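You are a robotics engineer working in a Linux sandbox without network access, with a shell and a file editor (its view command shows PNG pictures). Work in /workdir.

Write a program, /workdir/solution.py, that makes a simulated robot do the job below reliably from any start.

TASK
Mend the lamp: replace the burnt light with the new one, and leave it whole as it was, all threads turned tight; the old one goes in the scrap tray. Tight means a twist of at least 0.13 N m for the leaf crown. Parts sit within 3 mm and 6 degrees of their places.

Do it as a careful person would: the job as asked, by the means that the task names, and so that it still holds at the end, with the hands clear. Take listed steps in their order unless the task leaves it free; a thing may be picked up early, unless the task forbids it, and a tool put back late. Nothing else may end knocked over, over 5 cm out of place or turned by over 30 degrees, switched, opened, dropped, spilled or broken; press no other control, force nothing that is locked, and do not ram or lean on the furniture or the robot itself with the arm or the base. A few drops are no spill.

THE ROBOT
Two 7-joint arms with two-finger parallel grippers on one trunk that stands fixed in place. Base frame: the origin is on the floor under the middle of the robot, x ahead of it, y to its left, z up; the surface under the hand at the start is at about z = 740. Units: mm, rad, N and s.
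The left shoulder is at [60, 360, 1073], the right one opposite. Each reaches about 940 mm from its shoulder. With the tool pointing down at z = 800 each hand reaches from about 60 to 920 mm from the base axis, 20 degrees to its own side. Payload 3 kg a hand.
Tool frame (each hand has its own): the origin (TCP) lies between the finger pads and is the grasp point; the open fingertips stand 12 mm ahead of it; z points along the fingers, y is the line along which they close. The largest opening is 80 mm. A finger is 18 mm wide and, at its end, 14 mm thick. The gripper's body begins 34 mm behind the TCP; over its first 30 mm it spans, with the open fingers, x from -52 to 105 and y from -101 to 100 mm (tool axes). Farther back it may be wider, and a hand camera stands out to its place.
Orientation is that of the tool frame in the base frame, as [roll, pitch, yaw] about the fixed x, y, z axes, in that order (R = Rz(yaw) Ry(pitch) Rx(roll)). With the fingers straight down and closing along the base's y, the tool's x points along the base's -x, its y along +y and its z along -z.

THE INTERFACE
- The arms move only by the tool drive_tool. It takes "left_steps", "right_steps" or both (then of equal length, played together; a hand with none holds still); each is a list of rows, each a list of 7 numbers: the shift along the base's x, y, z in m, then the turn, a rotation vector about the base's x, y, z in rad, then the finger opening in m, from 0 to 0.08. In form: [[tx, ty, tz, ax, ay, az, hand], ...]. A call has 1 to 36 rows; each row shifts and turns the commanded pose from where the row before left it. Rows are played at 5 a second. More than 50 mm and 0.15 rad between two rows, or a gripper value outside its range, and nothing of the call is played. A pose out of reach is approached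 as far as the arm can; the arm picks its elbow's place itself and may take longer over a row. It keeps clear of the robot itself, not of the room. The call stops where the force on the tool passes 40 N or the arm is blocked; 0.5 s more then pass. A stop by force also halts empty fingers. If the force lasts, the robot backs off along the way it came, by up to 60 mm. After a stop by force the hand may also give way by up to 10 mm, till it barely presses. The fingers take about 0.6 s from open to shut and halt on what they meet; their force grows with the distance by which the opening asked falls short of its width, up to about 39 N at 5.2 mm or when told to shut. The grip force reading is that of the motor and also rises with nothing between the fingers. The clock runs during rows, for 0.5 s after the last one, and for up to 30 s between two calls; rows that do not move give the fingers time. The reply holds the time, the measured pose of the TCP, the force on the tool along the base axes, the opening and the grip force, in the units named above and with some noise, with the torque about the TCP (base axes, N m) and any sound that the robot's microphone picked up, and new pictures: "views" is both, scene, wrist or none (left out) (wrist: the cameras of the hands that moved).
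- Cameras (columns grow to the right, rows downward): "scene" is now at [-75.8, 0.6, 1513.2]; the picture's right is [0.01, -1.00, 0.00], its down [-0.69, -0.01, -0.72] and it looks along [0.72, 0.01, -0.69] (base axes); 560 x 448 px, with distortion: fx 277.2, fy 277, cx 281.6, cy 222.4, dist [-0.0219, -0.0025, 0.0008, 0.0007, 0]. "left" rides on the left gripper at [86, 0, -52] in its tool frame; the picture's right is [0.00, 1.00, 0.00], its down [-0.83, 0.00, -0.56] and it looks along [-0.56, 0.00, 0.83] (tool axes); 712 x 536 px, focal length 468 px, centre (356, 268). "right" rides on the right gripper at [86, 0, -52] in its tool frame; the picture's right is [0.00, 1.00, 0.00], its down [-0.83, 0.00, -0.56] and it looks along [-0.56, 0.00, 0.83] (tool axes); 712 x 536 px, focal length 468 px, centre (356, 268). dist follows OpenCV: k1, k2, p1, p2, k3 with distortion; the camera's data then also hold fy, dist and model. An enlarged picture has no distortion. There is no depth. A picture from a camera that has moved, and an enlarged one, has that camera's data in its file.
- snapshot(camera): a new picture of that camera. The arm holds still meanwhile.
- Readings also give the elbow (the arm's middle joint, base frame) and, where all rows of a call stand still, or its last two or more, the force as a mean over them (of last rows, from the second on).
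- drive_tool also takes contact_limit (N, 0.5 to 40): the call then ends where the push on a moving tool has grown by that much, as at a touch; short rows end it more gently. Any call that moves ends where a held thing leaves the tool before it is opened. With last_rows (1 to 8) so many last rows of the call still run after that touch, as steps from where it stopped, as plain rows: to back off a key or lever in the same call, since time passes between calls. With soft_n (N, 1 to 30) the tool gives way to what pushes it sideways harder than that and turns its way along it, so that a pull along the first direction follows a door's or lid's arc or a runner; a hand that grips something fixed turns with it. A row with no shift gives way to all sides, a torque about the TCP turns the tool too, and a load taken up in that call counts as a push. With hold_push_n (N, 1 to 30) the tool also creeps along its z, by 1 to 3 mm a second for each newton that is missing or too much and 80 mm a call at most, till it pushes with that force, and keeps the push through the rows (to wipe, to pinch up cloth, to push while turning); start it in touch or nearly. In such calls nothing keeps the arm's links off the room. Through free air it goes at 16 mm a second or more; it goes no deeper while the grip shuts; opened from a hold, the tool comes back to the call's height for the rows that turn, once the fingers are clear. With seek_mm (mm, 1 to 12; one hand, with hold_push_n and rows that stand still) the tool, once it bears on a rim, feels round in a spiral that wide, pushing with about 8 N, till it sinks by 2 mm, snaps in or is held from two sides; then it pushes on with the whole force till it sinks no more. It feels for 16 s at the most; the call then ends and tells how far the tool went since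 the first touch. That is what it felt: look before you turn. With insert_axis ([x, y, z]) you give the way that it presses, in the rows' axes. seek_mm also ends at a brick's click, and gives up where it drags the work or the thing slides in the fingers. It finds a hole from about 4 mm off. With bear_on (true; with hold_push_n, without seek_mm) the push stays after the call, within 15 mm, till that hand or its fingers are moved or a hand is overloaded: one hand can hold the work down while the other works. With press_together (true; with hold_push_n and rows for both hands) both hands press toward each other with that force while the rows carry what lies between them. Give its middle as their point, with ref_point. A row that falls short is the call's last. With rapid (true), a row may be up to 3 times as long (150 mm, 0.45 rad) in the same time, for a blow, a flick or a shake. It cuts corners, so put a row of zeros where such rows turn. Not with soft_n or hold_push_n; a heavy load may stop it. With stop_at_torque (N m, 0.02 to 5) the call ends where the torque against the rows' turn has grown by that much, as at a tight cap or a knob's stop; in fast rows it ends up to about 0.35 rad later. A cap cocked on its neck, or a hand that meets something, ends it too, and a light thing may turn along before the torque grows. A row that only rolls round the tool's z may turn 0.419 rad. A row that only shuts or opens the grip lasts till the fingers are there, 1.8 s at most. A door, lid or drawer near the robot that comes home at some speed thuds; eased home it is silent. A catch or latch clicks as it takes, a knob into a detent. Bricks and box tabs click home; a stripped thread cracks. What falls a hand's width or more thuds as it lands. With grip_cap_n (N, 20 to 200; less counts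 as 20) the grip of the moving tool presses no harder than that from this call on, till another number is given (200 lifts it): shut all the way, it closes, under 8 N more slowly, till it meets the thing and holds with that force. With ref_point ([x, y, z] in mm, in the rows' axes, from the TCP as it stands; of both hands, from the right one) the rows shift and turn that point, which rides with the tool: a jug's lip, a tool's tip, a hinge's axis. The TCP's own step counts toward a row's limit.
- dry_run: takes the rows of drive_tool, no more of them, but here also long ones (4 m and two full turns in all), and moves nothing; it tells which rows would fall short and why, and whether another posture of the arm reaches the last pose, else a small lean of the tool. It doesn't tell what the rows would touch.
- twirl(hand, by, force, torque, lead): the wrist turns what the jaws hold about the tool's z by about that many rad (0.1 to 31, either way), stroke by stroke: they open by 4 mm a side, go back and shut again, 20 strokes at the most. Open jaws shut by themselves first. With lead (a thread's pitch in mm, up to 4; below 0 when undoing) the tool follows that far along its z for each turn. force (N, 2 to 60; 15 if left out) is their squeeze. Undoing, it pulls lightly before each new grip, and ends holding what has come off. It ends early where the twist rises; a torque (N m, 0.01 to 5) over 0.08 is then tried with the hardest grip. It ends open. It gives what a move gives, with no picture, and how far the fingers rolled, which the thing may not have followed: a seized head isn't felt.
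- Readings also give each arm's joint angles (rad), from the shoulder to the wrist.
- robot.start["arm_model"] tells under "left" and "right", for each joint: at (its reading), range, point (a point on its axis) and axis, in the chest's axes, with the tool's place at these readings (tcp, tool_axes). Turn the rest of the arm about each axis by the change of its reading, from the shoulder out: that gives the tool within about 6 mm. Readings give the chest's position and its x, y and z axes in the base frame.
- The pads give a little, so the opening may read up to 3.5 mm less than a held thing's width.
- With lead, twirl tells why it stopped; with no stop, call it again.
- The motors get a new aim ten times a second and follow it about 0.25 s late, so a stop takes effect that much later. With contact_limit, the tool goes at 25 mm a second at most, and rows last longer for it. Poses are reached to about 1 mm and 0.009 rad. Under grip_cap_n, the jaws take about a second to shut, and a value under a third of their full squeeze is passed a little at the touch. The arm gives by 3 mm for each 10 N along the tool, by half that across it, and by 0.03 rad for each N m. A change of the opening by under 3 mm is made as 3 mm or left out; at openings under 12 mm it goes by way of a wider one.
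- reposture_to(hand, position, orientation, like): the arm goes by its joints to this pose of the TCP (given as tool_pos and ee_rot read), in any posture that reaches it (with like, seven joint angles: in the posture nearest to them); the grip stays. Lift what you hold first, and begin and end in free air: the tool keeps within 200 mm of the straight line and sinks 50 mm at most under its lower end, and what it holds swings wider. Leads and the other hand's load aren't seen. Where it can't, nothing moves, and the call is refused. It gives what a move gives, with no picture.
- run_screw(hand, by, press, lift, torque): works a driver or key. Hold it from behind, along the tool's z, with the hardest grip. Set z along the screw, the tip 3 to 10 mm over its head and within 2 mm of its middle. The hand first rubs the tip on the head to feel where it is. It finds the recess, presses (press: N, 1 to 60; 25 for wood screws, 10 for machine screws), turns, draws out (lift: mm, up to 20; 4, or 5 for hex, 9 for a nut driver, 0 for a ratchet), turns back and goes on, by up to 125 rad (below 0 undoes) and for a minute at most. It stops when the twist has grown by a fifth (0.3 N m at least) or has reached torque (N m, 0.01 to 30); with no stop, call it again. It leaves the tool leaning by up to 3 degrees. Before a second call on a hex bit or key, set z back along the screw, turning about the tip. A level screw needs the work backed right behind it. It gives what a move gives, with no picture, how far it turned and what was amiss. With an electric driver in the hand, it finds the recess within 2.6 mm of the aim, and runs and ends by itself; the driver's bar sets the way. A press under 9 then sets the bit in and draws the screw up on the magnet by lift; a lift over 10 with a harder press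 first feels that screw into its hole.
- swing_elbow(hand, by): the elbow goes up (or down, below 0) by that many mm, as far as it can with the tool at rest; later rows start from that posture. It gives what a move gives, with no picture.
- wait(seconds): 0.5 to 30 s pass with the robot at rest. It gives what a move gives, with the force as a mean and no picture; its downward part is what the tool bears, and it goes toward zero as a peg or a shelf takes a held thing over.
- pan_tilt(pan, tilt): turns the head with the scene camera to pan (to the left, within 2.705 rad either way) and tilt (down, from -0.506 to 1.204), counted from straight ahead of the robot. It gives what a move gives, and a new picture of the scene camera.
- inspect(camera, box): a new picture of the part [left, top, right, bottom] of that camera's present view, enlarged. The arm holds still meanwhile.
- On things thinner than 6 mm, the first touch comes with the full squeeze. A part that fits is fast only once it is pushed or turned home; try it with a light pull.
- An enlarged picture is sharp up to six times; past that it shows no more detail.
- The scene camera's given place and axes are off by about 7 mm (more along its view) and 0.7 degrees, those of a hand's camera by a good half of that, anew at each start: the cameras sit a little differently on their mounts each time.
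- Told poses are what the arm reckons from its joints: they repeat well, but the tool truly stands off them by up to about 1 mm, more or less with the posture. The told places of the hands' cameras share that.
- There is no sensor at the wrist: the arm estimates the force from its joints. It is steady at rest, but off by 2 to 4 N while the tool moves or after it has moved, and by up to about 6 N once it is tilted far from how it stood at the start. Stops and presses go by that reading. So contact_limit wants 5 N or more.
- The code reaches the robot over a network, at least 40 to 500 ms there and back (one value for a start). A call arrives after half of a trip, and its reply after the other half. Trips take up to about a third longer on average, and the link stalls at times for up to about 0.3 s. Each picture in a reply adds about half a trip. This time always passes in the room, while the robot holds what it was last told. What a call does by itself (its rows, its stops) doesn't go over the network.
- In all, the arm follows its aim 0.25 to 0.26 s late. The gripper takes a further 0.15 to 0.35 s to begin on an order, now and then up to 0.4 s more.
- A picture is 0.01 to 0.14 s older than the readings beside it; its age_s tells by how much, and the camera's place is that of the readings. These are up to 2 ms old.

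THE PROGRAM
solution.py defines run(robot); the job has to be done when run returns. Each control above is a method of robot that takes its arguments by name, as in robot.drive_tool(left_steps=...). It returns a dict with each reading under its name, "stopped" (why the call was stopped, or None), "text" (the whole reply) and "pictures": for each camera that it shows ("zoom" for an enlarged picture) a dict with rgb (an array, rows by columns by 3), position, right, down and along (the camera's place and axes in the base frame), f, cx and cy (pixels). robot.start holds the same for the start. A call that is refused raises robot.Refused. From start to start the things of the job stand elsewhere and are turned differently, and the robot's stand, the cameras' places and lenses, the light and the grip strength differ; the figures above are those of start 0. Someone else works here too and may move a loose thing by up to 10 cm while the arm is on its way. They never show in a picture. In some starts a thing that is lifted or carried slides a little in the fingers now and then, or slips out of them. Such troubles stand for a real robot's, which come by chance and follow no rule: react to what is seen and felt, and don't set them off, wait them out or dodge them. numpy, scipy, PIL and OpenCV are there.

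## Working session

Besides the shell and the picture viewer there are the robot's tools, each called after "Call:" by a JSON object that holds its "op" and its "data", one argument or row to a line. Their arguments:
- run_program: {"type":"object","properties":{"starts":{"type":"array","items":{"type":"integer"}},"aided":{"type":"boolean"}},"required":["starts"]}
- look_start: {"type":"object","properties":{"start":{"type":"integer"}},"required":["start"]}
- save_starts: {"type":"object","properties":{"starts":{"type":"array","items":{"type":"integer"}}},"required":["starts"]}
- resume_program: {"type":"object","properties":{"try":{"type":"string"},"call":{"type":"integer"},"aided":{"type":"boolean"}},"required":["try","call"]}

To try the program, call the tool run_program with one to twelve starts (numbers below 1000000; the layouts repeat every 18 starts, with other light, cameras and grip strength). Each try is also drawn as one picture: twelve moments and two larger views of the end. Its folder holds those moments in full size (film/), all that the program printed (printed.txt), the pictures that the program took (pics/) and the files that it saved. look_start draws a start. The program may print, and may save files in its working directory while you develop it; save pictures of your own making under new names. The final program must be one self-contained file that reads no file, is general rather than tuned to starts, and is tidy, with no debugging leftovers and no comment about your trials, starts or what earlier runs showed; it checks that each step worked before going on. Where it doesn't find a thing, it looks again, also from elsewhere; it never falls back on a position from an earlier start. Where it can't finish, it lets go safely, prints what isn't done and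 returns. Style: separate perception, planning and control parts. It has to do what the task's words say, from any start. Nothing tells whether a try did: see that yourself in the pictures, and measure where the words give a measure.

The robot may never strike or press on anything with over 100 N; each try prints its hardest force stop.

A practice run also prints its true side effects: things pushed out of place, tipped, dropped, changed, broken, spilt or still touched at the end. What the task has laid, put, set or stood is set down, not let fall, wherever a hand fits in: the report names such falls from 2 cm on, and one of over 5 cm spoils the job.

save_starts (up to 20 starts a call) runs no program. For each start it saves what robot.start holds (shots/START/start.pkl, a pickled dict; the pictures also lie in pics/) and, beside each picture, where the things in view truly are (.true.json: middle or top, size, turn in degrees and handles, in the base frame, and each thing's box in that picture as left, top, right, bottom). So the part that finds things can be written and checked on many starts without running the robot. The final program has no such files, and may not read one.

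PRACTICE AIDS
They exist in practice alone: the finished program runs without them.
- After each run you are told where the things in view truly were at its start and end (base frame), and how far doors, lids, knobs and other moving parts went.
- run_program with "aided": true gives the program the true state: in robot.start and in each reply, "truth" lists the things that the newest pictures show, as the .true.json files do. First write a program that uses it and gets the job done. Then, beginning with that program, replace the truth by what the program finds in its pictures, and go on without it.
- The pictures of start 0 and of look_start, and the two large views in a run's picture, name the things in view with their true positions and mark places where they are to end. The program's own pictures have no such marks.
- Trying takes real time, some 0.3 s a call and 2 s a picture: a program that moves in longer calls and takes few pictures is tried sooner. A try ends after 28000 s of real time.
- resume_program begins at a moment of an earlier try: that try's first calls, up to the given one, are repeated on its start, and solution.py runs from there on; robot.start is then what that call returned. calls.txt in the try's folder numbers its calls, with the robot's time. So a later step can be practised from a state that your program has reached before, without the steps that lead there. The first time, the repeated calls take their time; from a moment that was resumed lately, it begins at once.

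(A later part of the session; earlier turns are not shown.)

```bash
cd /workdir; cat src/p5_plan.py
```

```text
# ======================================================================================
# Planning
#
# A posture is (x, y, z, azimuth, lean). The fingers close along a level line and point down, leaning
# toward the azimuth; the hand's camera is on that side too.
# ======================================================================================

@dataclass(frozen=True)
class Hold:
    """How a part is best held, and what of it has to be centred on its way down the rod."""
    tips: float         # height of the fingertips over its underside
    lean: float
    hole: float = 0.0   # height of its closest fit over its underside


HOLDS = {CROWN: Hold(5.0, 0.0), COLLAR: Hold(5.8, 0.2, 7.0), SHADE: Hold(46.0, 0.3, 30.0), DIFFUSER: Hold(44.5, 0.6, 58.0),
         BURNT_LIGHT: Hold(2.2, 0.7, 7.0), NEW_LIGHT: Hold(2.8, 0.6, 7.0)}
CLEAR_Z = 915.0         # with the TCP this high, the fingers are above the whole lamp
FREE_Z = 1020.0         # with the TCP this high, the hand may stray from its path
LOOKING_DOWN = 0.62     # the lean at which the camera looks straight down
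STROKE = 4.6            # how far the wrist turns the crown with one grip
UPPER_ARM, FOREARM = 326.6, 392.8
CAMERA_PLACE = np.array([86.0, 0.0, -52.0])


def resting_height(part):
    return part.seat + THREAD_LENGTH * (part is CROWN)


def posture_at(place, azimuth, lean):
    return np.array([*place, azimuth, lean], float)


def moved(posture, shift):
    return posture + [*shift, 0, 0]


def at_height(posture, z):
    return moved(posture, (z - posture[2]) * UP)


def tool_pose(posture):
    return Pose(posture[:3], turn_by(posture[3] * UP) @ turn_by([0, -posture[4], 0]) * [1, -1, -1])


def tip_depth(lean):
    """How far the fingertips reach under the TCP."""
    return 12 * np.cos(lean) + 9 * abs(np.sin(lean))


@lru_cache
def hand_boxes(gap):
    """The hand, with a little to spare around its body, as rounded boxes: middles, half sizes, roundings."""
    boxes = [(0, 0, -67, 22, 103, 35, 8), (-41, 0, -63, 13, 18, 20, 3), (93, 0, -64, 20, 18, 19, 12),
             (52, 0, -84, 30, 10, 14, 8), (0, 0, -180, 50, 50, 80, 30)]
    for side in (-1, 1):
        boxes += [(0, side * (gap / 2 + 7), 3, 9, 7, 9, 1), (0, side * (gap / 2 + 17), -20, 10, 9, 14, 6)]
    boxes = np.array(boxes, float)
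    return boxes[:, :3], boxes[:, 3:6] - boxes[:, 6:], boxes[:, 6]


def hand_depth(lean):
    """How far the hand reaches under the TCP, or else the wrist, however the forearm is rolled."""
    middles, halves, roundings = hand_boxes(0)
    down = np.array([-np.sin(lean), 0, np.cos(lean)])
    return max(*(middles @ down + halves @ abs(down) + roundings), abs(down) @ (141, 0, -207) + 50)


def hand_distance(points, gap):
    """How far points (in the tool's frame) are from the hand."""
    middles, halves, roundings = hand_boxes(gap)
    beyond = abs(points[:, None] - middles) - halves
    return (np.linalg.norm(np.maximum(beyond, 0), axis=2) + np.minimum(beyond.max(2), 0) - roundings).min(1)


@lru_cache
def hand_skin(gap):
    """Points all over the hand, in the tool's frame."""
    points = []
    for middle, half, rounding in zip(*hand_boxes(gap)):
        lattice = np.array(list(itertools.product(*(np.linspace(-1, 1, int(size / 5) + 2) for size in half))))
        outward = np.trunc(lattice)
        points.append((middle + half * lattice + rounding * unit(outward))[outward.any(1)])
    return np.concatenate(points)


class Reach:
    """What postures an arm can take."""

    def __init__(self, side):
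        self.sign = 1 if side == "left" else -1
        self.shoulder = np.array([60.0, 360.0 * self.sign, 1073.0])
        self.home = posture_at((400, 500 * self.sign, 1090), 1.2 * self.sign, 0)

    def radial(self, place):
        return np.arctan2(*(place[:2] - self.shoulder[:2])[::-1])

    def distance(self, places):
        return np.linalg.norm(places[..., :2] - self.shoulder[:2], axis=-1)

    def neutral(self, place, turned, lean):
        """A posture high up, toward a place, where the upper arm stands upright and every joint can swing round."""
        azimuth = self.radial(place) + self.sign * turned
        middle = standing(self.shoulder + 530 * heading(self.radial(place)), FREE_Z).place
        return posture_at(middle + 100 * np.sin(lean) * heading(azimuth), azimuth, lean)

    def turned(self, posture):
        """How far the hand is turned outward from straight ahead."""
        return self.sign * (posture[3] - self.radial(posture))

    def wrist(self, tool):
        """Where the forearm ends, and how far the hand is rolled against it."""
        arm = (tool.at(-207) - self.shoulder) @ tool.turn
        return tool.outward(-88 * unit(arm * [1, 1, 0]) - 207 * UP), self.sign * np.arctan2(arm[1], arm[0])

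    def unwound(self, posture):
        """The same pose, with the azimuth that lies within the wrist's range."""
        middle = self.radial(posture) + 2.35 * self.sign
        return posture_at(posture[:3], middle + wrapped(posture[3] - middle), posture[4])

    def allows(self, posture, spare=0.0):
        """Whether the arm is long enough, and its wrist bends and rolls far enough."""
        tool = tool_pose(posture)
        wrist, roll = self.wrist(tool)
        turned, span = self.turned(posture), np.linalg.norm(wrist - self.shoulder)
        if not 300 < span < UPPER_ARM + FOREARM - spare:
            return False
        forearm = np.arccos(min((FOREARM ** 2 + span ** 2 - UPPER_ARM ** 2) / (2 * FOREARM * span), 1)) + 0.21
        bend = np.arccos(unit(wrist - self.shoulder) @ tool.axis) - forearm
        return bend > -0.53 + spare / 150 and abs(turned + wrapped(roll - turned) - 2.35) < 2.78 - spare / 60

    def clearance(self, posture, gap, cloud, floor=TABLE_Z):
        """The room that the hand and the wrist leave to a cloud of points and to the floor under them."""
        tool = tool_pose(posture)
        wrist, near = self.wrist(tool)[0], tool.inward(cloud)
        near = near[((near - [30, 0, -110]) ** 2).sum(1) < 210 ** 2]
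        hinge = unit(np.cross(wrist - tool.place, tool.axis))
        from_hinge = cloud - wrist - np.clip((cloud - wrist) @ hinge, -95, 95)[:, None] * hinge
        return min(hand_distance(near, gap).min(initial=50), tool.place[2] - hand_depth(posture[4]) - floor,
                   np.linalg.norm(from_hinge, axis=1).min() - 64)


class World:
    """Where everything was last seen."""

    def __init__(self):
        self.foot = self.tray = None
        self.parts = {}         # the poses of the parts that are at rest
        self.missing = {}       # about where those are that have to be looked for
        self.grid = level_grid((250, -700), (1200, 900), 8, TABLE_Z)
        self.room = np.zeros(self.grid.shape[:2])       # distance to the mat's edge or to a strange thing
        self.strangers = np.array([[2000.0, 0, TABLE_Z]])

    @property
    def rod(self):
        return standing(self.foot.place, FOOT_TOP)

    def on_rod(self, pose):
        return np.hypot(*(pose.place - self.foot.place)[:2]) < 14 and pose.tilt < 0.6

    def seated(self, part):
        """Whether a part is as far down the rod as it goes without being turned."""
        pose = self.parts.get(part)
        return pose is not None and self.on_rod(pose) and pose.place[2] < resting_height(part) + (6 if part.seat == FOOT_TOP else 3)

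    def above(self, part):
        """The parts that stand higher on the rod than this one, from the top down."""
        tops = {other: pose.at(other.height)[2] for other, pose in self.parts.items() if self.on_rod(pose)}
        return sorted((other for other in tops if tops[other] > tops.get(part, np.inf)), key=tops.get, reverse=True)

    def beside(self, part):
        """The parts of the stack that are off the rod and close to this one, the nearest first."""
        gaps = {other: np.hypot(*(pose.place - self.parts[part].place)[:2])
                for other, pose in self.parts.items() if other in STACK and not self.on_rod(pose)}
        return sorted((other for other in gaps if other is not part and gaps[other] < 140), key=gaps.get)

    def in_tray(self, part):
        if part not in self.parts:
            return False
        middle = self.tray.inward(self.parts[part].at(part.height / 2))
        return TRAY.covers(middle, -8) and middle[2] < TRAY.height

    def put(self, part, pose):
        self.parts[part] = pose
        self.missing.pop(part, None)

    def settle(self, part, pose):
        """Note a part that was let go in that pose: off the rod, it bears on the ground under it."""
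        pose = at_rest(part, pose)
        fall = pose.outward(part.skin)[:, 2].min() - self.floor(pose.at(part.height / 2), 1)[0, 0, 2]
        self.put(part, pose.shifted(-fall * UP) if abs(fall) < 10 and not self.on_rod(pose) else pose)

    def lose(self, part, near=None):
        self.missing[part] = self.parts.pop(part).at(part.height / 2) if near is None else near

    def shun(self, place):
        """Take a place on the mat for no longer bare."""
        self.room = np.minimum(self.room, np.linalg.norm((self.grid - place)[..., :2], axis=-1) + 1)

    def move_tray(self, tray):
        """Note where the tray is now; what lies in it has gone along."""
        for part in filter(self.in_tray, list(self.parts)):
            self.parts[part] = self.parts[part].shifted(tray.place - self.tray.place)
        self.tray = tray

    def cleats(self):
        return [(CLEAT, self.foot @ place) for place in CLEAT_PLACES]

    def map_table(self, bare):
        """Take all that is neither bare mat nor a known thing for something tall."""
        for block, pose, margin in ((FOOT, self.foot, 45), (TRAY, self.tray, 30)):
            bare = bare | block.covers(pose.inward(self.grid), margin)
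        bare = cv2.morphologyEx(bare.astype(np.uint8), cv2.MORPH_OPEN, np.ones((3, 3)))
        regions = cv2.connectedComponents(bare, connectivity=4)[1]
        mat = (regions == regions[FOOT.covers(self.foot.inward(self.grid))][0]).astype(np.uint8)
        mat = cv2.morphologyEx(mat, cv2.MORPH_CLOSE, np.ones((7, 7)))
        table = cv2.erode(cv2.fillConvexPoly(np.zeros_like(mat), cv2.convexHull(cv2.findNonZero(mat)), 1), np.ones((9, 9)))
        behind = self.grid[..., 0] > self.foot.place[0]
        border = (cv2.dilate(mat, np.ones((3, 3))) > mat) & ((table > 0) | behind & (abs(self.grid[..., 1] - self.foot.place[1]) < 250))
        self.room = 8 * cv2.distanceTransform(mat, cv2.DIST_L2, 5)
        self.strangers = (self.grid[border][::2] + np.arange(0, 280, 25)[:, None, None] * UP).reshape(-1, 3)

    def cloud(self):
        """Points on everything that a hand has to keep clear of."""
        points = [self.strangers] + [pose.outward(part.skin * [scale, scale, 1])
                                     for part, pose in self.parts.items() for scale in (0.5, 1)]
        if self.foot is not None:
            top = level_grid((-50, -50), (51, 51), 10, FOOT_TOP - TABLE_Z).reshape(-1, 3)
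            points += [self.foot.outward(top), self.rod.outward(ROD.skin)]
            points += [pose.outward(cleat.edges()[0][::2]) for cleat, pose in self.cleats()]
        if self.tray is not None:
            points += [self.tray.outward(TRAY.edges()[0] * scale) for scale in ([1, 1, 1], [0.9, 0.88, 1], [0.88, 0.86, 0.5])]
        return np.concatenate(points)

    def room_at(self, places):
        cells = np.clip(np.round((places - self.grid[0, 0])[..., :2] / 8), 0, np.array(self.room.shape) - 1).astype(int)
        return self.room[cells[..., 0], cells[..., 1]]

    def floor(self, middle, reach):
        """A 4 mm grid of the places around a point where a part could rest; the others have no height."""
        floor = level_grid(middle[:2] - reach, middle[:2] + reach, 4, TABLE_Z)
        grounds = [FOOT.covers(self.foot.inward(floor), 6), TRAY.covers(self.tray.inward(floor)), self.room_at(floor) > 0]
        floor[..., 2] = np.select(grounds, [FOOT_TOP, TRAY_FLOOR, TABLE_Z], np.nan)
        return floor


def path_through(postures, step=35.0):
    """Postures along straight stretches, no farther apart than a row may go."""
    path = []
    for start, end in itertools.pairwise(postures):
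        rows = int(np.ceil(max(np.linalg.norm((end - start)[:3]) / step, np.hypot(*(end - start)[3:]) / 0.13) - 0.02))
        path += list(np.linspace(start, end, rows + 1)[1:])
    return path or [postures[-1]]


def nearest_on_path(poses, place):
    """The pose on a straight path that is nearest to a place."""
    start, stretch = poses[0].place, poses[-1].place - poses[0].place
    share = np.clip((place - start) @ stretch / max(stretch @ stretch, 1e-9), 0, 1)
    return Pose(start + share * stretch, poses[round(share * (len(poses) - 1))].turn)


def routes(reach, start, goal, gap, cloud, load):
    """Free paths between two postures, the roomiest and shortest first. Load is (part, pose in hand) or None."""
    def room(posture):
        free = reach.clearance(posture, gap, cloud)
        if load is not None:
            part, pose = load[0], tool_pose(posture) @ load[1]
            points = pose.inward(cloud)
            beside, beyond = np.hypot(*points.T[:2]) - part.radius, abs(points[:, 2] - part.height / 2) - part.height / 2
            free = min(free, np.maximum(beside, beyond).min(), pose.outward(part.skin)[:, 2].min() - TABLE_Z)
        return free

    def roomy(posture, widening):
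        """The path may be as narrow as its ends only over or near them."""
        return room(posture) > min(20, *(free - 3 + widening * np.hypot(*(posture - end)[:2]) for end, free in ends))

    def approaches(end, z):
        """The ways from an end to a level: none, straight, or to where the upright hand can spin freely."""
        place = tool_pose(end).at(-100) * [1, 1, 0] + z * UP
        place += (np.clip(reach.distance(place), 460, 660) - reach.distance(place)) * heading(reach.radial(place))
        upright = posture_at(place, end[3] + reach.radial(place) - reach.radial(end), 0)
        return [[], [at_height(end, z)], [upright], [at_height(end, min(z, end[2] + 40)), upright], [at_height(end, z), upright]]

    ends = [(start, room(start)), (goal, room(goal))]
    ways = [[start, *out, *back[::-1], goal] for z in (max(start[2], goal[2]), 850, 900, 950, 1010)
            for out, back in itertools.product(approaches(start, z), approaches(goal, z))]
    ways = {np.round(path_through(way)).tobytes(): way for way in ways}
    for widening, key in itertools.product((0.2, 0.02), sorted(ways, key=len)):
        if key in ways:
            path = path_through(ways[key])
            reached = itertools.dropwhile(lambda allowed: not allowed, (reach.allows(posture, -4) for posture in path))
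            if all(reached) and all(roomy(posture, widening) for posture in path_through(ways[key], 15)):
                del ways[key]
                yield path


def opening_for(part):
    return min(80, round(2 * part.radius) + 18)


def between_pads(in_hand):
    """A part's pose in the tool's frame, once the pads have centred and squared it."""
    return Pose(in_hand.place * [1, 0, 1], turn_by(swing(in_hand.axis, unit(in_hand.axis * [1, 0, 1]))) @ in_hand.turn)


def at_rest(part, pose):
    """The pose that a part rocks into when it is let go, bearing on its lowest point."""
    skin = pose.outward(part.skin)
    axis = np.sign(pose.axis[2]) * UP if np.sin(pose.tilt) < 0.5 else unit(pose.axis * [1, 1, 0])
    return pose.turned(swing(pose.axis, axis), skin[skin[:, 2].argmin()])


def upright_lean(in_hand):
    """The lean at which a held part is upright."""
    return np.arctan2(in_hand.axis[0], -in_hand.axis[2])


def rests(part, in_hand):
    """The ways to set a held part on the table, the most upright and gentle first: (penalty, lean)."""
    for fall, quarters, short in itertools.product((0, 8), (0, 1, -1, 2), (0, 0.1, 0.2, 0.3)):
        lean = wrapped(upright_lean(in_hand) + quarters * np.pi / 2)
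        lean -= short * np.sign(lean)
        if -0.85 < lean < 1.05 and short < (0.25 if quarters else 0.35):
            pose = tool_pose(posture_at((0, 0, 0), 0, lean)) @ in_hand
            if -pose.outward(part.skin)[:, 2].min() > hand_depth(lean) + 1 - fall:
                yield 6 * abs(quarters) + 8 * short + 2 * fall, lean


def grips(reach, part, pose, cloud, misses):
    """Free postures to take a part by, with their costs, the best first.

    A fallen part is taken so as to right it; grips askew to it, and grips like those that missed, come late.
    """
    hold, radial, options = HOLDS[part], reach.radial(pose.place), []
    level = np.sin(pose.tilt) < 0.15
    lying_way = np.arctan2(pose.axis[1], pose.axis[0])
    leans = np.arange(0, 0.9, 0.1) if pose.tilt < 0.15 else np.arange(-0.8, 1.05, 0.1)
    for way, lean, higher, aside in itertools.product([radial] if level else [lying_way, lying_way + np.pi],
                                                      leans, (0, 2, 4), (0, 3, -3, 6)):
        turn = tool_pose(posture_at((0, 0, 0), way, lean)).turn
        end = pose if pose.axis @ turn[:, 2] < 0 else upside_down(part, pose)
        slant = np.arctan2(end.axis @ turn[:, 0], -end.axis @ turn[:, 2])
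        tips = hold.tips if end is pose else {COLLAR: 2.2, CROWN: 30}.get(part, hold.tips)
        back = np.copysign(aside + 4.5 * abs(np.sin(slant)), slant) * unit(np.cross(turn[:, 1], end.axis))
        place = end.at(tips + higher + tip_depth(slant)) + back
        penalty, _ = next(rests(part, Pose(place, turn).inverse() @ pose), (30, 0))
        cost = penalty + 0.4 * higher + 0.3 * abs(aside) + 2 * abs(slant - hold.lean) / (1 + 3 * (pose.tilt > 0.15))
        for spin in np.arange(-12, 12) * np.pi / 12 if level else (0, 0.3, -0.3, 0.6, -0.6):
            posture = reach.unwound(posture_at(Pose(place).turned(spin * UP, pose.place).place, way + spin, lean))
            if abs(slant) < 1.2:
                missed = sum(np.linalg.norm((posture - miss) * [1, 1, 1, 50, 0]) < 25 for miss in misses)
                options.append((cost + 0.3 * abs(posture[3] - radial) + 10 * missed + 120 * abs(spin) * (not level), posture))
    beside = cloud[np.hypot(*pose.inward(cloud).T[:2]) > part.radius + 0.5]
    for cost, posture in sorted(options, key=lambda option: option[0]):
        if (reach.allows(posture) and reach.clearance(posture, round(2 * part.radius), beside) > 1
                and all(reach.clearance(moved(posture, rise * UP), opening_for(part), cloud) > 1 for rise in (0, 15, 35))):
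            yield cost, posture


def hovering(grip, world):
    """The posture over a grip from which the hand comes down on it."""
    return at_height(grip, max(grip[2] + 50, (ROD_TOP + 25) * FOOT.covers(world.foot.inward(grip[:3]))))


def on_crown(reach, rod, crown, wound):
    """The posture around the crown with the tool's axis on the rod's, wound that far counterclockwise into a stroke."""
    place = standing(rod.place, crown.place[2] + HOLDS[CROWN].tips + tip_depth(0)).place
    return posture_at(place, reach.radial(place) + min(reach.sign, 0) * STROKE + wound, 0)


def screwed(posture, rod, angle, pitch=THREAD_PITCH):
    """The posture that follows the crown along its thread by an angle; counterclockwise undoes it."""
    place = Pose(posture[:3]).turned(angle * UP, rod.place).at(pitch * angle / (2 * np.pi))
    return posture_at(place, posture[3] + angle, posture[4])


def screw_path(posture, rod, angle, pitch=THREAD_PITCH):
    rows = int(abs(angle) / (0.13 if abs(posture[4]) > 1e-6 else 0.38)) + 1
    return [screwed(posture, rod, angle * (row + 1) / rows, pitch) for row in range(rows)]


def carrying(in_hand, azimuth, lean, point, place):
    """The posture that brings a point of a held part (in its own frame) to a place."""
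    return posture_at(place - (tool_pose(posture_at((0, 0, 0), azimuth, lean)) @ in_hand).outward(point), azimuth, lean)


def threading(part, in_hand, azimuth, rod, z):
    """The posture that holds a part upright on the rod's axis, with its underside at that height."""
    hole, lean = HOLDS[part].hole, 0.0 if part is CROWN else upright_lean(in_hand)
    return carrying(in_hand, azimuth, lean, hole * UP, standing(rod.place, z + hole).place)


def threading_azimuths(reach, part, in_hand, world):
    """The azimuths at which a part, held as it is, can be brought all the way down the rod."""
    cloud = world.cloud()
    azimuths = reach.radial(world.rod.place) + reach.sign * np.array([0, 0.3, 0.6, 1.0, 1.5])
    for azimuth in [on_crown(reach, world.rod, world.rod, STROKE)[3]] if part is CROWN else azimuths:
        low, high = (threading(part, in_hand, azimuth, world.rod, z) for z in (resting_height(part), ROD_TOP + 12))
        if part is CROWN and (abs(upright_lean(in_hand)) > 0.06 or np.hypot(*(low[:2] - world.rod.place[:2])) > 4):
            return
        if (-0.3 < low[4] < 1 and reach.allows(high, -4) and reach.allows(low, -4) and low[2] - tip_depth(low[4]) > FOOT_TOP + 1
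                and reach.clearance(low, opening_for(part), cloud) > 0):
            yield azimuth


def nudges(hint):
    """The shifts at which to feel for the rod's tip: ring by ring, beginning on the side that is hinted at."""
    shifts = [radius * heading(way) for radius, ways in ((0, 2), (1.3, 6), (2.6, 9), (3.9, 13))
              for way in np.linspace(0, 2 * np.pi, ways, endpoint=False)]
    return sorted(shifts, key=lambda shift: np.linalg.norm(shift - 0.3 * hint))


def placements(reach, part, in_hand, spots, cloud):
    """Free postures that set a held part down on one of the spots, as upright and as straight ahead as can be.

    It is never laid with its top away from the arm, as no grip would right it from there.
    """
    for (_, lean), spin, spot in itertools.product(rests(part, in_hand), (0, 0.3, -0.3, 0.7, 1.4, np.pi, 2.2, 4.6), spots):
        azimuth = reach.radial(spot) + reach.sign * (spin + np.pi * (lean < -0.2))
        posture = carrying(in_hand, azimuth, lean, part.height / 2 * UP, spot)
        pose = tool_pose(posture) @ in_hand
        lowest = min(pose.outward(part.skin)[:, 2].min(), posture[2] - hand_depth(lean) - 1.1)
        posture = reach.unwound(moved(posture, (spot[2] - lowest) * UP))
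        if (pose.axis @ heading(reach.radial(spot)) < 0.4 and reach.allows(posture, 8) and reach.allows(moved(posture, 50 * UP))
                and reach.clearance(posture, opening_for(part), cloud) > 1):
            yield posture


def parking_spots(world, part, reaches, near, reserved):
    """Roomy spots on the bare mat, in easy reach of those arms and, if can be, out of the way of later work."""
    spots, room = (values[::3, ::3][world.room[::3, ::3] > 60] for values in (world.grid, world.room))
    rooms = [room - 50, np.linalg.norm(spots - world.foot.place, axis=1) - 100, np.linalg.norm(spots - world.tray.place, axis=1) - 70]
    rooms += [np.linalg.norm((spots - pose.at(other.height / 2))[:, :2], axis=1) - 45 for other, pose in world.parts.items()]
    room = np.min(rooms + [190 - abs(reach.distance(spots) - 600) for reach in reaches], 0)
    costs = np.linalg.norm((spots - near)[:, :2], axis=1) - 12 * np.minimum(room, 65)
    sites = [world.rod, world.tray, *(pose for other, pose in world.parts.items() if other not in STACK)]
    reserved = reserved + [(reaches[-1], posture_at(site.place + 16 * UP, reaches[-1].radial(site.place), 0.65)) for site in sites]
    costs += [300 * sum(reach.clearance(posture, 46, spot + part.skin[::3], floor=0) < 15 for reach, posture in reserved)
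              if free > 30 else 2000 for spot, free in zip(spots, room)]
    return spots[costs.argsort()[:12]]


def tray_spots(tray):
    shifts = disc(20, 10)
    return [tray.outward(shift) + (TRAY_FLOOR - TABLE_Z) * UP for shift in sorted(shifts, key=np.linalg.norm) if abs(shift[1]) < 15]


def backed_off(posture):
    return moved(posture, 60 * UP - 70 * heading(posture[3]))


def press_postures(holder, pull, world):
    """Postures that put one fingertip on the foot, across from a hand that holds the burnt light; the easiest first."""
    cloud, options = world.cloud(), []
    for apart, aside, side in itertools.product(np.arange(2.3, 3.5, 0.15), (0, -0.15, 0.15), (-1, 1)):
        way, outward = pull[3] - apart * holder.sign, heading(pull[3] + aside)
        place = world.rod.at(tip_depth(0.8)) + 33 * outward + side * 47 * heading(way + np.pi / 2)
        cost = wrapped(way - holder.radial(place)) ** 2 + 5 * abs(outward @ world.foot.turn).max()
        options.append((cost, holder.unwound(posture_at(place, way, 0.8))))
    for cost, press in sorted(options, key=lambda option: option[0]):
        if (holder.allows(press, 12) and holder.allows(backed_off(press), 6) and holder.clearance(moved(press, 5 * UP), 80, cloud) > 3
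                and hand_distance(tool_pose(pull).inward(tool_pose(press).outward(hand_skin(80))), 28).min() > 10):
            yield cost, press


def pull_postures(puller, holder, world):
    """Pairs of postures, the easiest first: one hand around the burnt light, and the other holding the foot down."""
    rod, cloud, options = world.rod, world.cloud(), []
    for turn, lean in itertools.product(np.arange(-2.2, 0.1, 0.1), (0.72, 0.8)):
        way = puller.radial(rod.place) + turn * puller.sign
        pull = puller.unwound(posture_at(rod.at(HOLDS[BURNT_LIGHT].tips + tip_depth(lean)) - 3 * heading(way), way, lean))
        if (puller.allows(pull, 12) and puller.allows(hovering(pull, world), 12)
                and puller.clearance(pull, opening_for(BURNT_LIGHT), cloud) > 1):
            options += [(cost + turn ** 2 + 3 * lean, pull, press) for cost, press in itertools.islice(press_postures(holder, pull, world), 1)]
    return [option[1:] for option in sorted(options, key=lambda option: option[0])]


def lookouts(reach, place, height, slant, cloud):
    """Free postures from which the camera, at that height over a place or higher, has it well in view.

    The slant tells how far back and aside the camera would best be, as shares of the height.
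    """
    azimuth, backs = reach.radial(place), sorted((0.2, 0.35, 0.5), key=lambda back: abs(back - slant[0]))
    for higher, back in itertools.product((0, 40, 80), backs):
        camera = place + (height + higher) * (UP - back * heading(azimuth) + slant[1] * heading(azimuth + np.pi / 2))
        posture = carrying(Pose(np.zeros(3)), reach.radial(camera), LOOKING_DOWN + back - 0.2, CAMERA_PLACE, camera)
        if reach.allows(posture, 4) and reach.clearance(posture, 80, cloud) > 18:
            yield posture


def search_places(world, near):
    """Places to look at in turn: the likeliest one, then the whole mat from there outward."""
    places = world.grid[::20, ::30][world.room[::20, ::30] > 0]
    return [standing(near, TABLE_Z).place, *places[np.linalg.norm((places - near)[:, :2], axis=1).argsort()]]


def calibration_postures(reach, place):
    """Postures, well above everything, that show the mat around a place from many sides."""
    azimuth = reach.radial(place)
    middle = standing(place - 110 * heading(azimuth), 1000).place
    return ([posture_at(middle, azimuth + reach.sign * turn, 0) for turn in (np.pi, np.pi / 2, 0)]
            + [posture_at(middle + aside * heading(azimuth + reach.sign * np.pi / 2) - 20 * UP, azimuth + 0.1 * reach.sign, LOOKING_DOWN)
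               for aside in (110, -110)])
```

```bash
cd /workdir; cat src/p0_head.py src/p6_arm.py
```

```text
"""Mend the pineapple lamp: take it apart, swap the ring light, rebuild it and tighten the crown.

The file has four parts: what is known of the things, perception (pictures to poses), planning
(poses to hand postures and paths) and control (the robot calls and the job itself).
Lengths are in mm, angles in rad, forces in N, all in the base frame unless said otherwise.
"""
import copy
import itertools
from contextlib import suppress
from dataclasses import dataclass, field
from functools import cached_property, lru_cache, partial

import cv2
import numpy as np
from scipy.optimize import least_squares
from scipy.spatial.transform import Rotation

UP = np.array([0.0, 0.0, 1.0])
TABLE_Z = 740.0
FOOT_TOP = 768.0
ROD_TOP = 859.0


def unit(vectors):
    return vectors / np.maximum(np.linalg.norm(vectors, axis=-1, keepdims=True), 1e-9)


def turn_by(vector):
    return Rotation.from_rotvec(vector).as_matrix()


def heading(angle):
    return np.stack([np.cos(angle), np.sin(angle), np.zeros_like(angle)], -1)


def wrapped(angle):
    return (angle + np.pi) % (2 * np.pi) - np.pi


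def swing(start, end):
    """The least turn that takes one direction to another, as a rotation vector."""
    cross = np.cross(start, end)
    return unit(cross) * np.arctan2(np.linalg.norm(cross), start @ end)


@dataclass(frozen=True, eq=False)
class Pose:
    """A frame in the room. A thing's frame lies in the middle of its underside, with z toward its top."""
    place: np.ndarray
    turn: np.ndarray = field(default_factory=lambda: np.eye(3))

    @property
    def axis(self):
        return self.turn[:, 2]

    @property
    def tilt(self):
        return np.arccos(np.clip(self.axis[2], -1, 1))

    def at(self, height):
        return self.place + height * self.axis

    def outward(self, points):
        return points @ self.turn.T + self.place

    def inward(self, points):
        return (points - self.place) @ self.turn

    def __matmul__(self, inner):
        return Pose(self.outward(inner.place), self.turn @ inner.turn)

    def inverse(self):
        return Pose(self.inward(np.zeros(3)), self.turn.T)

    def shifted(self, shift):
        return Pose(self.place + shift, self.turn)

    def turned(self, vector, pivot):
        turn = turn_by(vector)
        return Pose(pivot + turn @ (self.place - pivot), turn @ self.turn)


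def standing(xy, z, yaw=0.0):
    return Pose(np.array([xy[0], xy[1], z], float), turn_by(yaw * UP))


# ======================================================================================
# Control
# ======================================================================================

TOUCH = 6.0             # the growth in force that counts as a touch
HOLD_DOWN = 24.0        # how hard the foot is held down against the pull on the light
HARDEST_PUSH = 31.0     # the most that a push fit is pushed or pulled
TIGHT_TORQUE = 0.35     # N m; well over what is needed, as the arm feels a twist only roughly


class Setback(Exception):
    """A step didn't work out, but may if it is tried again."""


class NoWay(Setback):
    """A hand can't get to where it is wanted."""


def first(options, complaint):
    for option in options:
        if option is not None:
            return option
    raise Setback(complaint)


class Link:
    """The robot's calls, with the newest readings and all that was heard."""

    def __init__(self, robot):
        self.robot, self.readings, self.heard = robot, dict(robot.start), ""

    def call(self, control, **arguments):
        try:
            reply = getattr(self.robot, control)(**arguments)
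        except self.robot.Refused as refusal:
            raise NoWay(f"{control} was refused: {refusal}") from refusal
        self.readings.update(reply)
        self.heard += "".join(line for line in reply["text"].splitlines() if line.startswith("heard"))
        return reply

    def last_heard(self, sound):
        """Whether, of the pop and the snap of a light in its seat, this one was heard last."""
        return self.heard.rfind(sound) == max(self.heard.rfind("pop"), self.heard.rfind("snap"), 0)


class Arm:
    """One arm with its hand and camera: what it was last told, and what it holds."""

    def __init__(self, link, side):
        self.link, self.side, self.reach = link, side, Reach(side)
        self.aim, self.opening = self.tool, 80.0
        self.load = None            # the part that it holds, with its pose in the tool's frame
        self.lost = None            # the part that has slipped out of it, and where
        self.misses = []            # the grips that it has tried since the last one that held
        self.first_picture = link.readings["pictures"][side]
        self.mount = self.balance = None

    def reading(self, name):
        return np.array(self.link.readings[f"{self.side}_{name}"], float)

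    @property
    def tool(self):
        return Pose(self.reading("tool_pos"), Rotation.from_euler("xyz", self.reading("ee_rot")).as_matrix())

    @property
    def gap(self):
        return round(float(self.reading("finger_gap")))

    @property
    def lift_force(self):
        return self.reading("wrist_force")[2]

    @property
    def posture(self):
        turn, (forearm_roll, bend, hand_roll) = self.aim.turn, self.reading("joint angles")[4:]
        about = self.reach.radial(self.aim.place) + self.reach.sign * (np.pi + hand_roll + forearm_roll * np.cos(bend))
        return posture_at(self.aim.place, about + wrapped(np.arctan2(turn[0, 1], -turn[1, 1]) - about),
                          np.arctan2(turn[2, 0], -turn[2, 2]))

    @property
    def twisted(self):
        """Whether the shoulder or the wrist has flipped over, so that a joint will soon be at its end."""
        joints = self.reading("joint angles")
        return abs(joints[2]) > 1.8 or abs(joints[4]) > (1.6 if self.load is None else 2.3) and joints[5] < -0.25

    @property
    def held_pose(self):
        return self.tool @ self.load[1]

    def holds(self, part):
        return self.load is not None and self.load[0] is part

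    def rows(self, poses):
        """The robot's rows for some poses; in whole tenths of a millimetre, so that no rounding adds up."""
        return {f"{self.side}_steps": [
            [*((end.place.round(1) - start.place.round(1)) / 1000).tolist(), *Rotation.from_matrix(end.turn @ start.turn.T).as_rotvec().tolist(),
             float(self.opening) / 1000] for start, end in itertools.pairwise([self.aim, *poses])]}

    def can_follow(self, path):
        poses = [tool_pose(posture) for posture in path[::-(len(path) // 36 + 1)][::-1]]
        return "fall short" not in self.link.call("dry_run", **self.rows(poses))["text"]

    def drive(self, poses, **limits):
        """Play one row for each pose; whether it got through without a touch."""
        for start in range(0, len(poses), 36):
            batch = poses[start:start + 36]
            reply = self.link.call("drive_tool", **self.rows(batch), **limits)
            touched = "as much as was asked" in (reply["stopped"] or "")
            halted = not touched and (reply["stopped"] or "out of reach" in reply["text"])
            self.aim = self.tool if halted else nearest_on_path([self.aim, *batch], self.tool.place) if touched else batch[-1]
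            if self.load is not None and (self.gap < 8 or "left the tool" in reply["text"]):
                self.lost, self.load = (self.load[0], self.tool.place), None
                raise Setback(f"the {self.lost[0].name} slipped out of the hand")
            if halted:
                raise Setback(reply["stopped"] or f"the {self.side} arm fell short")
            if touched:
                return False
        return True

    def follow(self, path):
        """Go along a path through free air, and make sure to have arrived."""
        poses = [tool_pose(posture) for posture in path]
        self.drive(poses + poses[-1:])
        if np.linalg.norm(self.tool.place - self.aim.place) > 2:
            self.aim = self.tool
            self.move(path[-1])
        if np.linalg.norm(self.tool.place - self.aim.place) > 5:
            self.aim = self.tool
            raise Setback(f"the {self.side} hand didn't get where it was sent")

    def move(self, posture, step=15.0, **limits):
        return self.drive([tool_pose(on_way) for on_way in path_through([self.posture, posture], step)], **limits)

    def untwist(self):
        """From free air, go by the joints to the arm's plainest posture."""
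        turned = np.clip(self.reach.turned(self.posture), 0.5, 4.2)
        posture = self.reach.neutral(self.posture, turned, 0)
        like = [-self.reach.sign * self.reach.radial(posture), 0, 0, 2.2, 0, 0.95, turned - np.pi]
        reply = self.link.call("reposture_to", hand=self.side, position=posture[:3].tolist(), like=np.array(like).tolist(),
                               orientation=Rotation.from_matrix(tool_pose(posture).turn).as_euler("xyz").tolist())
        self.aim = self.tool if reply["stopped"] else tool_pose(posture)
        self.follow([self.posture])

    def feel(self, z, step=2.0, limit=TOUCH):
        """Go straight up or down to a height; whether something stopped the hand on the way."""
        while True:
            before = self.tool.place[2]
            if self.move(at_height(self.posture, z), step, contact_limit=limit):
                return abs(self.tool.place[2] - z) > 2.5
            if abs(self.tool.place[2] - before) < 1:
                return True

    def ease(self):
        """Stop pushing up or down."""
        self.move(at_height(self.posture, self.tool.place[2]), 3)

    def strain(self, step, force, until):
        """Push up or down by steps, till the force has grown by that much or the sound is heard; whether it was."""
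        start, height = self.lift_force, self.tool.place[2]
        for _ in range(25):
            if self.link.last_heard(until) or abs(self.lift_force - start) > force or abs(self.tool.place[2] - height) > 4:
                break
            self.drive([self.aim.shifted(step * UP)] * 3)
        return self.link.last_heard(until)

    def bear_down(self, force):
        """Press on what the hand touches, and keep pressing."""
        self.drive([self.aim] * 15, hold_push_n=force, bear_on=True, insert_axis=[0, 0, -1])

    def rise_off(self):
        """Come up till the hand is clear of what it pressed on."""
        clear = self.tool.place[2] + 6
        for _ in range(10):
            if self.tool.place[2] < clear:
                self.drive([self.aim.shifted(6 * UP)] * 2)
        self.aim = Pose(self.tool.place, self.aim.turn)

    def centre(self, posture):
        """Bring the hand over a place more closely than one move does."""
        for _ in range(3):
            miss = (posture[:3] - self.tool.place) * [1, 1, 0]
            if np.linalg.norm(miss) > 0.6:
                self.drive([self.aim.shifted(0.6 * miss)] * 2)

    def set_opening(self, opening):
        if opening != self.opening:
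            self.opening = opening
            self.drive([self.aim])

    def screw(self, rod, angle, **limits):
        """Turn about the rod: shut, along the thread; open, on the level."""
        path = screw_path(self.posture, rod, angle, THREAD_PITCH * (self.opening == 0))
        return self.drive([tool_pose(posture) for posture in path], **limits)

    def tug(self):
        """Whether what the hand holds comes up under a light pull."""
        before = at_height(self.posture, self.tool.place[2])
        self.drive([tool_pose(moved(before, 4 * UP))] * 3)
        if self.tool.place[2] > before[2] + 2.2:
            return True
        self.move(before)
        return False

    def tighten(self):
        """Turn the crown on by one short stroke, ending open; whether the twist rose to the tight one."""
        start = self.posture
        reply = self.link.call("twirl", hand=self.side, by=3.2, force=30, lead=THREAD_PITCH, torque=TIGHT_TORQUE)
        self.aim, self.opening = self.tool, min(self.gap, 80)
        self.move(posture_at((*start[:2], self.aim.place[2]), self.posture[3], 0))
        return "rose to the torque" in reply["text"]

    def picture(self):
        return self.link.call("snapshot", camera=self.side)["pictures"][self.side]
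```

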